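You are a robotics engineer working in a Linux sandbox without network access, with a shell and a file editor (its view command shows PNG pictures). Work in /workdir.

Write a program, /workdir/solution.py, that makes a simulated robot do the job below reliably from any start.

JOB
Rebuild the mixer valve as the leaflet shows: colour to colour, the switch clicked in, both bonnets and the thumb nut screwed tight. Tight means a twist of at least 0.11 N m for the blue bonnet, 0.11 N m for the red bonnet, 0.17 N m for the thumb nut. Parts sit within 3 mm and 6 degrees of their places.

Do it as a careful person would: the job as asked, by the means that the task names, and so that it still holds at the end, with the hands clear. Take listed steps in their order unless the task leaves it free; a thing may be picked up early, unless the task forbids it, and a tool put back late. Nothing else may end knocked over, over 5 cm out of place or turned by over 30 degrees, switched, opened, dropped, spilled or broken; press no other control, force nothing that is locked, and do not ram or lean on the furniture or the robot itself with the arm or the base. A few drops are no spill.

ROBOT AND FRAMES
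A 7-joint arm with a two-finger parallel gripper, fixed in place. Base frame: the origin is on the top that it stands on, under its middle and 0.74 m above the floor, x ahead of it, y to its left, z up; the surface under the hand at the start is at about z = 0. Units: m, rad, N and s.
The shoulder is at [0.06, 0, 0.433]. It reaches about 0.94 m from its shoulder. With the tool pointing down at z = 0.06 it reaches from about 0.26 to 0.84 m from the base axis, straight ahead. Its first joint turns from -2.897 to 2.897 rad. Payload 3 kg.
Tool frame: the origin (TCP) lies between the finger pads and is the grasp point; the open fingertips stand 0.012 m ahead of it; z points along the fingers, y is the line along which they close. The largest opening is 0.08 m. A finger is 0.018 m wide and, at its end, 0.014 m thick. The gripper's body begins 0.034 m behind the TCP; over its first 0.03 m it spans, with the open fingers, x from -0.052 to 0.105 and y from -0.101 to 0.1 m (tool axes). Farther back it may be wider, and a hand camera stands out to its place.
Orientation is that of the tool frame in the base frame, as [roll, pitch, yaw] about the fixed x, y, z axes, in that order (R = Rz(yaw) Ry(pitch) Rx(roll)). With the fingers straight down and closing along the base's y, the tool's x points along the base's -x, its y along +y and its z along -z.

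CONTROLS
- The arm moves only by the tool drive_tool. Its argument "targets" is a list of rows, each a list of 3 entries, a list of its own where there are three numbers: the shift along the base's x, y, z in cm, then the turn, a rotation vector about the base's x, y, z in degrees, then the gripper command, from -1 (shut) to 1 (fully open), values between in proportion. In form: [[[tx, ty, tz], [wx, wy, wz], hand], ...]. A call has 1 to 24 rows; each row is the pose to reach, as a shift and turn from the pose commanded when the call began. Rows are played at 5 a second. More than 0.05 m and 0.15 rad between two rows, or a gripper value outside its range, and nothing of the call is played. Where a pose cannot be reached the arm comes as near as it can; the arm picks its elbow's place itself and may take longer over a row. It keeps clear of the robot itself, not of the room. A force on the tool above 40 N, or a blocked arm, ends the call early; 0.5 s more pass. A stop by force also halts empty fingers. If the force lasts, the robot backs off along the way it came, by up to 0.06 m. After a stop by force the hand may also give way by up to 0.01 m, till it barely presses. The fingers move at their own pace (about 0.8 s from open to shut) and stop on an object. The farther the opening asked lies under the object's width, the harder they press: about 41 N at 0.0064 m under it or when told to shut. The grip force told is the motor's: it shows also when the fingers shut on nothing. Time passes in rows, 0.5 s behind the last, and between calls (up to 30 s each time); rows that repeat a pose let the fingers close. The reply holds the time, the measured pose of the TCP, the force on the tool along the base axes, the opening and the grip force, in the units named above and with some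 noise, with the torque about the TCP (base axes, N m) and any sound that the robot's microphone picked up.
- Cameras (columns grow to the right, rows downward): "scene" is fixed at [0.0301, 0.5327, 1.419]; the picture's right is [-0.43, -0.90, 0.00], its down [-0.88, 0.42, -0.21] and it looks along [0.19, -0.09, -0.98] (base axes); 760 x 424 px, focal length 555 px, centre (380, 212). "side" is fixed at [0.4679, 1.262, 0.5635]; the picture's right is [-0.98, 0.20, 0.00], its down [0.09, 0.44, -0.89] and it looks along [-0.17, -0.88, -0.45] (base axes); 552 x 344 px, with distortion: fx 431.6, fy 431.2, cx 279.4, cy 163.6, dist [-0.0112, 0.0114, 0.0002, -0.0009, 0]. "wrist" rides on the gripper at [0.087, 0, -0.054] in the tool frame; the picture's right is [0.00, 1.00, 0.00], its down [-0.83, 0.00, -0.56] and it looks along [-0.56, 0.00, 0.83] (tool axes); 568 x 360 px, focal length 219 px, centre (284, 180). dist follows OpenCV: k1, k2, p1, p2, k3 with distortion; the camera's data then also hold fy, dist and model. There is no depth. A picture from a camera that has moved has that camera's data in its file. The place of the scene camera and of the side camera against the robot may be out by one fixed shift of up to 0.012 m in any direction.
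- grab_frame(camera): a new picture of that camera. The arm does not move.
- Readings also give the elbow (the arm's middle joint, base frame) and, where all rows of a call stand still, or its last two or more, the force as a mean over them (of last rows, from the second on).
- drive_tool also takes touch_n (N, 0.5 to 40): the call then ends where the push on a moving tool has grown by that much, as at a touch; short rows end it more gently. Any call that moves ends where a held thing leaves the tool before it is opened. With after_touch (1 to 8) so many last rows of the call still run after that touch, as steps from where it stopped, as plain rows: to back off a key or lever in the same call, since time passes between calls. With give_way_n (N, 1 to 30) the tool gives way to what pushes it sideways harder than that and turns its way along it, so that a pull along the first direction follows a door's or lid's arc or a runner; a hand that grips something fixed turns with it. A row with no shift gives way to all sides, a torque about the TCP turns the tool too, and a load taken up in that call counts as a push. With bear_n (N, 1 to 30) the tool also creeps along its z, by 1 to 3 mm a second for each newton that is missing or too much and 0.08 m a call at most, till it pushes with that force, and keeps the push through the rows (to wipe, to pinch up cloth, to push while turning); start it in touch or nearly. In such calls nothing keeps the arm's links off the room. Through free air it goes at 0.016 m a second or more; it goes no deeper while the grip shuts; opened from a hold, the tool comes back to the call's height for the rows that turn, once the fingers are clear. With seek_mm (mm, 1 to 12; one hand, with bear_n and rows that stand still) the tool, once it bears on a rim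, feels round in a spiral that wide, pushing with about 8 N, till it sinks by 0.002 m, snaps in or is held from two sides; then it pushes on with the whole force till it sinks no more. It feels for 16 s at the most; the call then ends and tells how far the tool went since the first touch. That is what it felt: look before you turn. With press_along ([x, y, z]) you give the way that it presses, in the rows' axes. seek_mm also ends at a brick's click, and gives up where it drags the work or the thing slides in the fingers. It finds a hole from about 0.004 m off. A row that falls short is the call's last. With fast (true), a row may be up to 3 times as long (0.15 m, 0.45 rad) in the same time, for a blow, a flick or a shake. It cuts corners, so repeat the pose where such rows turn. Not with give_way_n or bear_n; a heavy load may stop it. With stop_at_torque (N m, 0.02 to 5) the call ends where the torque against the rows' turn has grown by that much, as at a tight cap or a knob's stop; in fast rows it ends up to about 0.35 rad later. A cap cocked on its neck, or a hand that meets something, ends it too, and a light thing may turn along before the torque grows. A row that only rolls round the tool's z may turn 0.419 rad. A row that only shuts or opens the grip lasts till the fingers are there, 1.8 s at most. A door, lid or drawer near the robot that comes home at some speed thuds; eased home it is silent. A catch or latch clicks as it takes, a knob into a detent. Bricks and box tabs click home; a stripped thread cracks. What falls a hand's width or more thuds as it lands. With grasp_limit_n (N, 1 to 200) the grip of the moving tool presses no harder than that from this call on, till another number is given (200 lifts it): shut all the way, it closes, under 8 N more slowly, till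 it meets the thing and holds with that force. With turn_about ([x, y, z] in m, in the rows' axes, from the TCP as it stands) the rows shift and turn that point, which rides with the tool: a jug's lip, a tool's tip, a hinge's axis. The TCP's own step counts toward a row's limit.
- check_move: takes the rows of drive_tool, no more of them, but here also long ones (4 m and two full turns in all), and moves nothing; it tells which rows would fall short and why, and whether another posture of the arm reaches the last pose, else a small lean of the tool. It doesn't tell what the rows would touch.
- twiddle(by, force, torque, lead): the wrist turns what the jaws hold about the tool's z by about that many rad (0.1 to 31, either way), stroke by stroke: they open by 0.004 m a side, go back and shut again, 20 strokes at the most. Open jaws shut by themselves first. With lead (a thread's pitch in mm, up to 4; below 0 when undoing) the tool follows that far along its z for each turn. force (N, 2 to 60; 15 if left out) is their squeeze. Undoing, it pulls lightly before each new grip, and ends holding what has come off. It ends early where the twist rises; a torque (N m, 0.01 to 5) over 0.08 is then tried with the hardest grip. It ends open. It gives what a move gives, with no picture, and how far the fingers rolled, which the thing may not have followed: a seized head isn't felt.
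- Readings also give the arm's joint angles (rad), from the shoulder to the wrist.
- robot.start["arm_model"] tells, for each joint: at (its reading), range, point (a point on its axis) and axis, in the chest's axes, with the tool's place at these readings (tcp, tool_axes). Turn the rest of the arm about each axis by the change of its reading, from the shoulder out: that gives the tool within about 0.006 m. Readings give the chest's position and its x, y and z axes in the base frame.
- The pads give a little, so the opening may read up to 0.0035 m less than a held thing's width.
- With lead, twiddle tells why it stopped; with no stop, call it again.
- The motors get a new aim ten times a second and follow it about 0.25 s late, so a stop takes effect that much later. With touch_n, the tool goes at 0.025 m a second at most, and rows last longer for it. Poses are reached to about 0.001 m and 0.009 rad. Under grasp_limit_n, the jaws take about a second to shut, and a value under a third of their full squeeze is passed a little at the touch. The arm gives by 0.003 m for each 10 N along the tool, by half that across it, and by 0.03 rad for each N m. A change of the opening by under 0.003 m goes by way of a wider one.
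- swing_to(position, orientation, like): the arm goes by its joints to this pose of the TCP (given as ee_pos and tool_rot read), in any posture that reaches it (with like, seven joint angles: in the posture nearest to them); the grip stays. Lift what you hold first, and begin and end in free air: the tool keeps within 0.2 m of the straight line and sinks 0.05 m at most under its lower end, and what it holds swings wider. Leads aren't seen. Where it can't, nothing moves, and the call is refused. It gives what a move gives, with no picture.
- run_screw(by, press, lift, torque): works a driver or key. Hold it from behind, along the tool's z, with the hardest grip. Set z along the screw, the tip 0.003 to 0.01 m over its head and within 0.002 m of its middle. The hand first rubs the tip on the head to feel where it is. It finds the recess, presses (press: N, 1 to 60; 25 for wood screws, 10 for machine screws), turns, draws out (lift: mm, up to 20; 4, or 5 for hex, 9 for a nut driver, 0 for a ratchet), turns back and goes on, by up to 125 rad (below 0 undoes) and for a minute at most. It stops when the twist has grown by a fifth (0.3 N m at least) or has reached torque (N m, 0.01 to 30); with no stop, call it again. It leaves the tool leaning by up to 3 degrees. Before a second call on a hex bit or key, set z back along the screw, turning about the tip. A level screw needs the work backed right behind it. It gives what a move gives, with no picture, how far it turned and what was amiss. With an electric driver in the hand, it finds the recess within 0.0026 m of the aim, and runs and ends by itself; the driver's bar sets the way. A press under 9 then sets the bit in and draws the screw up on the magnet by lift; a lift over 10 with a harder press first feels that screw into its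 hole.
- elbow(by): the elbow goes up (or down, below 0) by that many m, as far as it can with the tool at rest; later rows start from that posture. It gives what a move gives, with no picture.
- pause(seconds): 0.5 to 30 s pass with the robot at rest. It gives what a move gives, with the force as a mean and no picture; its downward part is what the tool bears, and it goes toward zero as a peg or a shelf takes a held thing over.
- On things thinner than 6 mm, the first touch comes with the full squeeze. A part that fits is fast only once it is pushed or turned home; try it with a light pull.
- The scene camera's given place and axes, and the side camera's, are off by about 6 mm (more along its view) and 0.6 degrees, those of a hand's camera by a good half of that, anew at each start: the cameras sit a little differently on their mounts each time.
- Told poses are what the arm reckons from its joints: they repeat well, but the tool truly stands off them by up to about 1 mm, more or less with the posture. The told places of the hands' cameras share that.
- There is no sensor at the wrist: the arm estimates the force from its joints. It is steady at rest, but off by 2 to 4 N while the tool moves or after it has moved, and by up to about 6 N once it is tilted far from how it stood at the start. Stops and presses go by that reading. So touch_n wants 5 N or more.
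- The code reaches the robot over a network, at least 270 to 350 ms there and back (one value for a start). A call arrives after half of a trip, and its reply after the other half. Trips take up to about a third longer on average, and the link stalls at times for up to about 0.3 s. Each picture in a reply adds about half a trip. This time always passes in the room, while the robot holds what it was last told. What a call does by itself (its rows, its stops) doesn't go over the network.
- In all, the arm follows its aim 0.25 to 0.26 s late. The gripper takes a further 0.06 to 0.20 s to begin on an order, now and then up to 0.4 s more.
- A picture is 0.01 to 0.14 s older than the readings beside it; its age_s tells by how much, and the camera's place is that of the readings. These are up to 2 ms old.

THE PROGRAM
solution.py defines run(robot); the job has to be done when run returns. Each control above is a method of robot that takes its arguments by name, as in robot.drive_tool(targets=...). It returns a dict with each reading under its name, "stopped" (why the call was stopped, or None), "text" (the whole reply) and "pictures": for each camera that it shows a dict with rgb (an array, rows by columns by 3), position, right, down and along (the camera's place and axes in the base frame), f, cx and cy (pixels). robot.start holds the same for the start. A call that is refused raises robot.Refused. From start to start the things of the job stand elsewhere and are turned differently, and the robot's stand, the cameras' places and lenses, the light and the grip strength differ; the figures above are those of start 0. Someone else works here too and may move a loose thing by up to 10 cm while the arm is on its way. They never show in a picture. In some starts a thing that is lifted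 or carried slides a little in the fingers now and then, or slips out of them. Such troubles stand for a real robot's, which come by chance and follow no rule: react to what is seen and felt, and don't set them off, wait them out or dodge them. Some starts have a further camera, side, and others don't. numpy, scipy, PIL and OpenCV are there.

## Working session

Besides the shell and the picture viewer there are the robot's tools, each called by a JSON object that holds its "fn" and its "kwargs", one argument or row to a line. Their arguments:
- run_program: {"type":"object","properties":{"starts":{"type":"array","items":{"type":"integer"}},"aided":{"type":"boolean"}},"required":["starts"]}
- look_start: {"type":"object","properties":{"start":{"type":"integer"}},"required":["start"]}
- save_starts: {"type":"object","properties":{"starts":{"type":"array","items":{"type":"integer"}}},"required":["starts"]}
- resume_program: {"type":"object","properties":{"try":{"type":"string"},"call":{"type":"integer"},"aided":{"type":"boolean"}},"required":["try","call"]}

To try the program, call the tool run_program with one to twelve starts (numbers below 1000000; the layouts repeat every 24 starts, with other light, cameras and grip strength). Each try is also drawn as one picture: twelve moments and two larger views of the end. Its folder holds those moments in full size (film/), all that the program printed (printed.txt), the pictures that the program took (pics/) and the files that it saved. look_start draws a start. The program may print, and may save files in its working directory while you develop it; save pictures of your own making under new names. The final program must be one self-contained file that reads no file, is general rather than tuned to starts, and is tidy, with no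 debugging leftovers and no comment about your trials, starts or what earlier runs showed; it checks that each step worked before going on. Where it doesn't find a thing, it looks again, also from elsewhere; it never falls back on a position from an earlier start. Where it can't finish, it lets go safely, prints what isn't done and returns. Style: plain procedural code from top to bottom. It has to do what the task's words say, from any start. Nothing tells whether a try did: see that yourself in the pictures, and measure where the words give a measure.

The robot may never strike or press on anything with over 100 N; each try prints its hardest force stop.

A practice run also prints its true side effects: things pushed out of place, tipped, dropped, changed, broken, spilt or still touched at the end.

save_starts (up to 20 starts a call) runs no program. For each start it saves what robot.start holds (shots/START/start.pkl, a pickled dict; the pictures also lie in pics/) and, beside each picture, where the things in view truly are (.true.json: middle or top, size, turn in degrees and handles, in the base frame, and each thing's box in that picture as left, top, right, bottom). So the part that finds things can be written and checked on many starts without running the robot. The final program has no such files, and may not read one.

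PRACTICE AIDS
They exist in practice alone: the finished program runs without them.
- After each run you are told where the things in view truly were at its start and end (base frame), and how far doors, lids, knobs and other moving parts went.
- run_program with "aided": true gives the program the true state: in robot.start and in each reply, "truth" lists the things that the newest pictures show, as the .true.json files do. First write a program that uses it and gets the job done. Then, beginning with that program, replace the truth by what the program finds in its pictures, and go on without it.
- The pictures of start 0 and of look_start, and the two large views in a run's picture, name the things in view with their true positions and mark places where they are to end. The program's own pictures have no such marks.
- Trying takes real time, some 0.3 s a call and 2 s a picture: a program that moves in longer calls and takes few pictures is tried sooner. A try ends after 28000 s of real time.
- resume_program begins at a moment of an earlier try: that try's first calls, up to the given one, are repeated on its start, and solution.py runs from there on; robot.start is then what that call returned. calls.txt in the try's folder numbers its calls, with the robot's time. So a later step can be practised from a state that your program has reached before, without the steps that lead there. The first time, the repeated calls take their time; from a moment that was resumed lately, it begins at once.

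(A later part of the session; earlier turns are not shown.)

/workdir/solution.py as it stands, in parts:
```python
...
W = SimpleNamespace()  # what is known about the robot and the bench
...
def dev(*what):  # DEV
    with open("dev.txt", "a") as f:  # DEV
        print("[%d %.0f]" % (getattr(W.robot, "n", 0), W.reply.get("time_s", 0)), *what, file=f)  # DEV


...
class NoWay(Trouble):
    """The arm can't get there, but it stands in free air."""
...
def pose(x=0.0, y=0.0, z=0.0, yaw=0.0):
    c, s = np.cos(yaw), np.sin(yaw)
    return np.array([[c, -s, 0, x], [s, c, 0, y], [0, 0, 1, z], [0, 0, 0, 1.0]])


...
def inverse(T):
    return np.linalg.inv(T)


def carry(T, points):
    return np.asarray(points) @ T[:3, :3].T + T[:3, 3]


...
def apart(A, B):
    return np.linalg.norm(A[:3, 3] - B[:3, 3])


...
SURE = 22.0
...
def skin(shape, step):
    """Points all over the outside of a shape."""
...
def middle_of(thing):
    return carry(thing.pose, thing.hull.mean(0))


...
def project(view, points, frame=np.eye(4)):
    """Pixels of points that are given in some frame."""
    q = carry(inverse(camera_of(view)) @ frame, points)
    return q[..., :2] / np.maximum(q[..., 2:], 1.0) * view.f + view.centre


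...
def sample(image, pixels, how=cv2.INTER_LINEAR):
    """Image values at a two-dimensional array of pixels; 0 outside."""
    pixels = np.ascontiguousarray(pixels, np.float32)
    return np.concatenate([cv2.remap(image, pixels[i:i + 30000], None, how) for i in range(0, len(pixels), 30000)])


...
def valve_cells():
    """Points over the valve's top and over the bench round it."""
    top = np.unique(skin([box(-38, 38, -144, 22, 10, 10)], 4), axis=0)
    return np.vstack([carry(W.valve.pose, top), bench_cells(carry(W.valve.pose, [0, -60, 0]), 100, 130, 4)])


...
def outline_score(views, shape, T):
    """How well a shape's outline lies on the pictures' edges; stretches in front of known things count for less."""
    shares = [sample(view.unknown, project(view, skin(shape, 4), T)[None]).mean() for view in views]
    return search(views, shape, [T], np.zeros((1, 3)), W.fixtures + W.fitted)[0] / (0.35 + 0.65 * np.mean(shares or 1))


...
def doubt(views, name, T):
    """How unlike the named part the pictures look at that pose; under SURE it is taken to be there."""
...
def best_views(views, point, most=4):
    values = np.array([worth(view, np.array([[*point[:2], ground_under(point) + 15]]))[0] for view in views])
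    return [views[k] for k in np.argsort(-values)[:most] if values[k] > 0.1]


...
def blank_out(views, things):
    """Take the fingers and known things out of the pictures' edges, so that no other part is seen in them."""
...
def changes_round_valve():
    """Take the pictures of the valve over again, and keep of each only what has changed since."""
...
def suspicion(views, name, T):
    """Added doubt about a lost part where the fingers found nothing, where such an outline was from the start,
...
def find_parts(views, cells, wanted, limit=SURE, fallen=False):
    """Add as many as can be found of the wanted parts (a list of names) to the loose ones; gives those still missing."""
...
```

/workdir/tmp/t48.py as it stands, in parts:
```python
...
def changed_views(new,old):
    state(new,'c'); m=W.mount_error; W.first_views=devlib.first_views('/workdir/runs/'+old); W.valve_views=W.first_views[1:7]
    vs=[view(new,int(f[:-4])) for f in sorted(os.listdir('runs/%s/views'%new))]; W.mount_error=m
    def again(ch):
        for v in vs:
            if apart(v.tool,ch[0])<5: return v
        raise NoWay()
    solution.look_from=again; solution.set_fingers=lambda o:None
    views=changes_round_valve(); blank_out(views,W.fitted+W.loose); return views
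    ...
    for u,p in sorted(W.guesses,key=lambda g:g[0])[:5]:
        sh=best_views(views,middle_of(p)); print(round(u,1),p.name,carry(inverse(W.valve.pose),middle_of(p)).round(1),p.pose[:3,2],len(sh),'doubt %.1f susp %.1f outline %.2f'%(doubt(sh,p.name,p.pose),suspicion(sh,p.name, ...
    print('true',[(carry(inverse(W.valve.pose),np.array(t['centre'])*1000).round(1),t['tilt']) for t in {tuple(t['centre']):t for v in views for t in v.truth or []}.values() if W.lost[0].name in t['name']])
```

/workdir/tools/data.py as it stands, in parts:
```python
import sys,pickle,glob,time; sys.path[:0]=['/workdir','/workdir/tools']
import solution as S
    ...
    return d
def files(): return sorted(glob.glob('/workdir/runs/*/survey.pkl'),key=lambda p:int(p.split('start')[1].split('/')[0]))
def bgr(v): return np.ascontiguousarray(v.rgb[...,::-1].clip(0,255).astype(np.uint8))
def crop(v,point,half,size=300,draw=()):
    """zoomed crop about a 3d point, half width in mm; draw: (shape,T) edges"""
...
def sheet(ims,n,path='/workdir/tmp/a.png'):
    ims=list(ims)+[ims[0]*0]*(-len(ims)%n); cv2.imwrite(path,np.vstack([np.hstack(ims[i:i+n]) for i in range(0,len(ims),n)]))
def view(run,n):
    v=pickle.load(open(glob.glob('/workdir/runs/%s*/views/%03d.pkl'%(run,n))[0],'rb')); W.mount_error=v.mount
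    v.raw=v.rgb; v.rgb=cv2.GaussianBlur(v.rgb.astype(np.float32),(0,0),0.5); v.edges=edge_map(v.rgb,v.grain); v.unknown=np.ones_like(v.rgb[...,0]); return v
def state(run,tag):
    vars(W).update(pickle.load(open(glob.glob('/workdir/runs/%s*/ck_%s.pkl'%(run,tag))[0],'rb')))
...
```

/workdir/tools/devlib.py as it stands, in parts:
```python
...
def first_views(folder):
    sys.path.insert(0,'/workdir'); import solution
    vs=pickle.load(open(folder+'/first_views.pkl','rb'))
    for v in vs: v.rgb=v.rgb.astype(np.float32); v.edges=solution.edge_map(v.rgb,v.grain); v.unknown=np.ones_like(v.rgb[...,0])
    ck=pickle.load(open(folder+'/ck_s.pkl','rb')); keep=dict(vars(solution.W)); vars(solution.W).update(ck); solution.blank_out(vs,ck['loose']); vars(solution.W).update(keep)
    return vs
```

View /workdir/tmp/a.png

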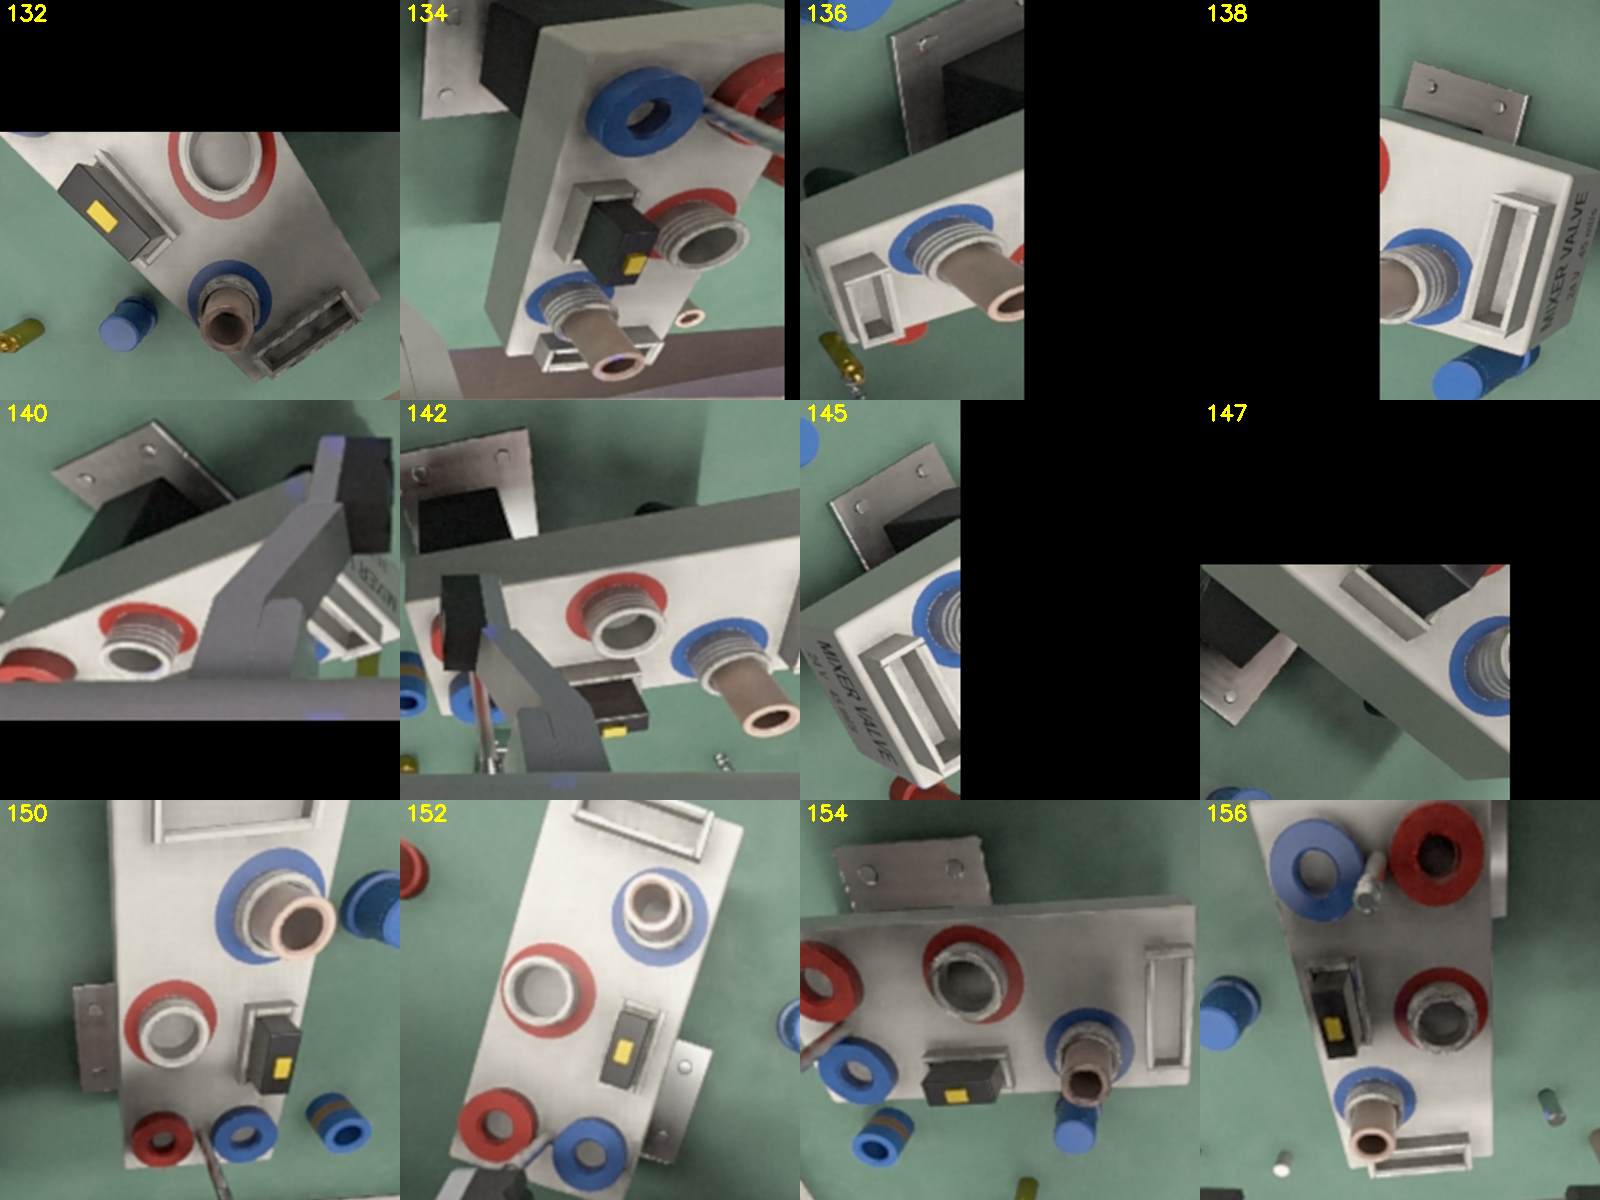

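```bash
cd /workdir; cat > tmp/t49.py <<'EOF'
# offline change search over all valve passes of the drop runs
import sys,os,re; sys.path.insert(0,'/workdir/tools')
from data import *
import solution, devlib
solution.dev=lambda *a:None
cv2.setNumThreads(1)
cases=[]
for f in sorted(glob.glob('runs/039*/dev.txt')):
    run=f.split('/')[1]; k=0; last=0; fresh=False
    for l in open(f):
        m=re.match(r'\[(\d+) ',l)
        if not m: continue
        if '== STEP' in l: k=int(l.split('STEP')[1].split()[0])
        if 'DROP' in l: fresh=True
        if 'found None' in l and fresh: cases.append((run,k,last,int(m.group(1)))); fresh=False
        last=int(m.group(1))
pick=sys.argv[1:]; ims=[]
for run,k,a,b in cases:
    if pick and run[-2:] not in pick: continue
    state(run,'d%d'%k); m=W.mount_error; W.first_views=devlib.first_views('/workdir/runs/'+run); W.valve_views=W.first_views[1:7]
    vs=[view(run,i) for i in sorted(int(f[:-4]) for f in os.listdir('runs/%s/views'%run)) if a<i<=b]; W.mount_error=m
    def again(ch):
        for v in vs:
            if apart(v.tool,ch[0])<5: return v
        raise NoWay()
    solution.look_from=again; solution.set_fingers=lambda o:None
    views=changes_round_valve(); blank_out(views,W.fitted+W.loose); name=W.lost[0].name
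    find_parts(views,valve_cells(),[name],SURE,True); inv=inverse(W.valve.pose)
    print(run,name,'true',[(carry(inv,np.array(t['centre'])*1000).round(0),t['tilt']) for t in {tuple(np.round(t['centre'],2)):t for v in views for t in v.truth or []}.values() if name in t['name']])
    for u,p in sorted(W.guesses,key=lambda g:g[0])[:2]:
        sh=best_views(views,middle_of(p)); print('    ',round(u,1),carry(inv,middle_of(p)).round(1),p.pose[:3,2],len(sh),'doubt %.1f susp %.1f outline %.2f'%(doubt(sh,p.name,p.pose),suspicion(sh,p.name,p.pose),outline_score(sh,p.shape,p.pose)),'share %.2f'%np.mean([sample(v.unknown, project(v, skin(p.shape, 4), p.pose)[None]).mean() for v in sh]))
    if pick:
        for v in views:
            rgb=v.rgb; v.rgb=rgb*(0.3+0.7*v.unknown[...,None]); ims.append(crop(v,carry(W.valve.pose,[0,-50,-20]),105,266,[(p.shape,p.pose) for u,p in sorted(W.guesses,key=lambda g:g[0])[:1]])); v.rgb=rgb
if ims: sheet(ims,6)
EOF
python3 tmp/t49.py; python3 tmp/t49.py 92 93 95 96 > /dev/null
```

```text
039_start89 piston true [(array([ 18., -58.,   9.]), 0), (array([  6., -91.,   6.]), 90)]
     11.2 [  6.  -90.4   6.1] [0.06 1.   0.  ] 4 doubt 11.2 susp 0.0 outline 0.35 share 0.93
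     64.4 [   3.5 -108.     6.1] [-0.18 -0.98  0.  ] 4 doubt 64.4 susp 0.0 outline 0.11 share 0.42Traceback (most recent call last):
  File "/workdir/tmp/t49.py", line 20, in <module>
    state(run,'d%d'%k); m=W.mount_error; W.first_views=devlib.first_views('/workdir/runs/'+run); W.valve_views=W.first_views[1:7]
    ~~~~~^^^^^^^^^^^^^
  File "/workdir/tools/data.py", line 37, in state
    vars(W).update(pickle.load(open(glob.glob('/workdir/runs/%s*/ck_%s.pkl'%(run,tag))[0],'rb')))
                                    ~~~~~~~~~~~~~~~~~~~~~~~~~~~~~~~~~~~~~~~~~~~~~~~~~~^^^
IndexError: list index out of range
Traceback (most recent call last):
  File "/workdir/tmp/t49.py", line 20, in <module>
    state(run,'d%d'%k); m=W.mount_error; W.first_views=devlib.first_views('/workdir/runs/'+run); W.valve_views=W.first_views[1:7]
    ~~~~~^^^^^^^^^^^^^
  File "/workdir/tools/data.py", line 37, in state
    vars(W).update(pickle.load(open(glob.glob('/workdir/runs/%s*/ck_%s.pkl'%(run,tag))[0],'rb')))
                                    ~~~~~~~~~~~~~~~~~~~~~~~~~~~~~~~~~~~~~~~~~~~~~~~~~~^^^
IndexError: list index out of range
```

View /workdir/tmp/a.png

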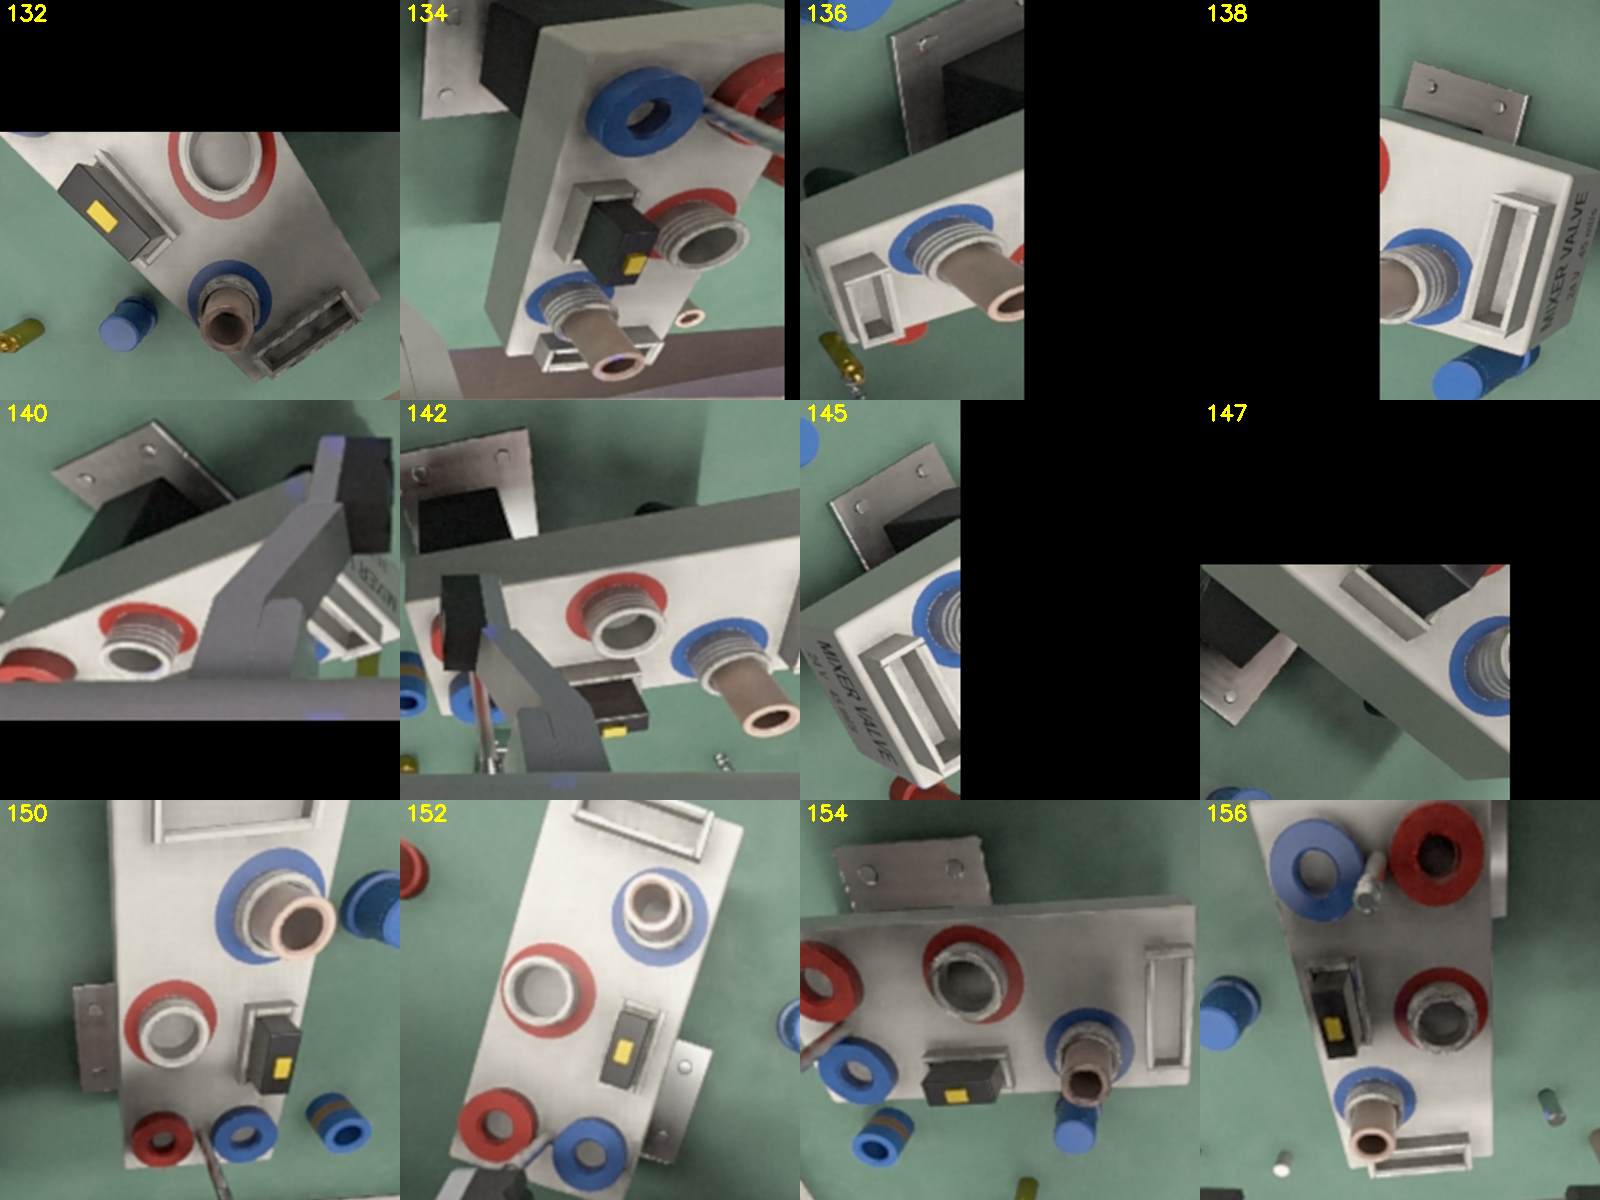

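```bash
cd /workdir && wc -l src/*.py dev/*.py && cat tools/build.sh && cat dev/final.py && cat dev/b1.py
```

```text
   304 src/1_head.py
   308 src/2_arm.py
   163 src/3_see.py
   153 src/4_room.py
   354 src/5_survey.py
   131 src/6_grasp.py
   213 src/7_take.py
   181 src/8_fit.py
    58 src/9_run.py
    28 dev/a1.py
    15 dev/a2.py
    14 dev/a3.py
    16 dev/b1.py
    28 dev/c1.py
    16 dev/d1.py
     7 dev/d2.py
    20 dev/d3.py
    25 dev/e1.py
    36 dev/f1.py
     9 dev/f2.py
    12 dev/final.py
     3 dev/peek.py
    11 dev/survey.py
  2105 total
#!/bin/bash
# build.sh [extra dev file]: join the pieces into solution.py
cd /workdir; cat src/[0-9]*.py "$@" > solution.py; python3 -m py_compile solution.py
def run(robot):
    begin(robot)
    try:
        persist(find_all_parts, persist(measure_valve))
        persist(clear_round_valve)
        for step in STEPS:
            persist(fit_part, step)
    except DeadEnd as reason:
        print("Stopped:", reason)
    leave()
    undone = [step.name for step in STEPS[len(W.fitted):]] + ["the switch's click"] * (not W.clicked)
    print("Not done: " + ", ".join(undone) if undone else "The valve is rebuilt.")
def run(robot):
    import sys,traceback; sys.path.insert(0,'/workdir/tools')
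    from devlib import Rec,checkpoint,resume,truth_of,show_truth
    robot=Rec(robot); more=resume(W,robot)
    try:
        if more is None:
            begin(robot); persist(find_all_parts, persist(measure_valve)); checkpoint(W,'s',step=-1); more={'step':-1}
        if more['step']<0: persist(clear_round_valve)
        for k in range(max(more['step'],0),18):
            checkpoint(W,str(k),step=k); dev('== STEP',k,STEPS[k].name)
            persist(fit_part,STEPS[k]); show_truth(W,dev,STEPS[k].name)
        leave(); dev('END',W.clicked); print('done',W.clicked)
    except DeadEnd as e:
        dev('DEAD END',e); print('dead end',e); checkpoint(W,'x',step=-2); leave()
    except Exception:
        dev(traceback.format_exc()); print(traceback.format_exc()[-300:]); checkpoint(W,'x',step=-2)
```

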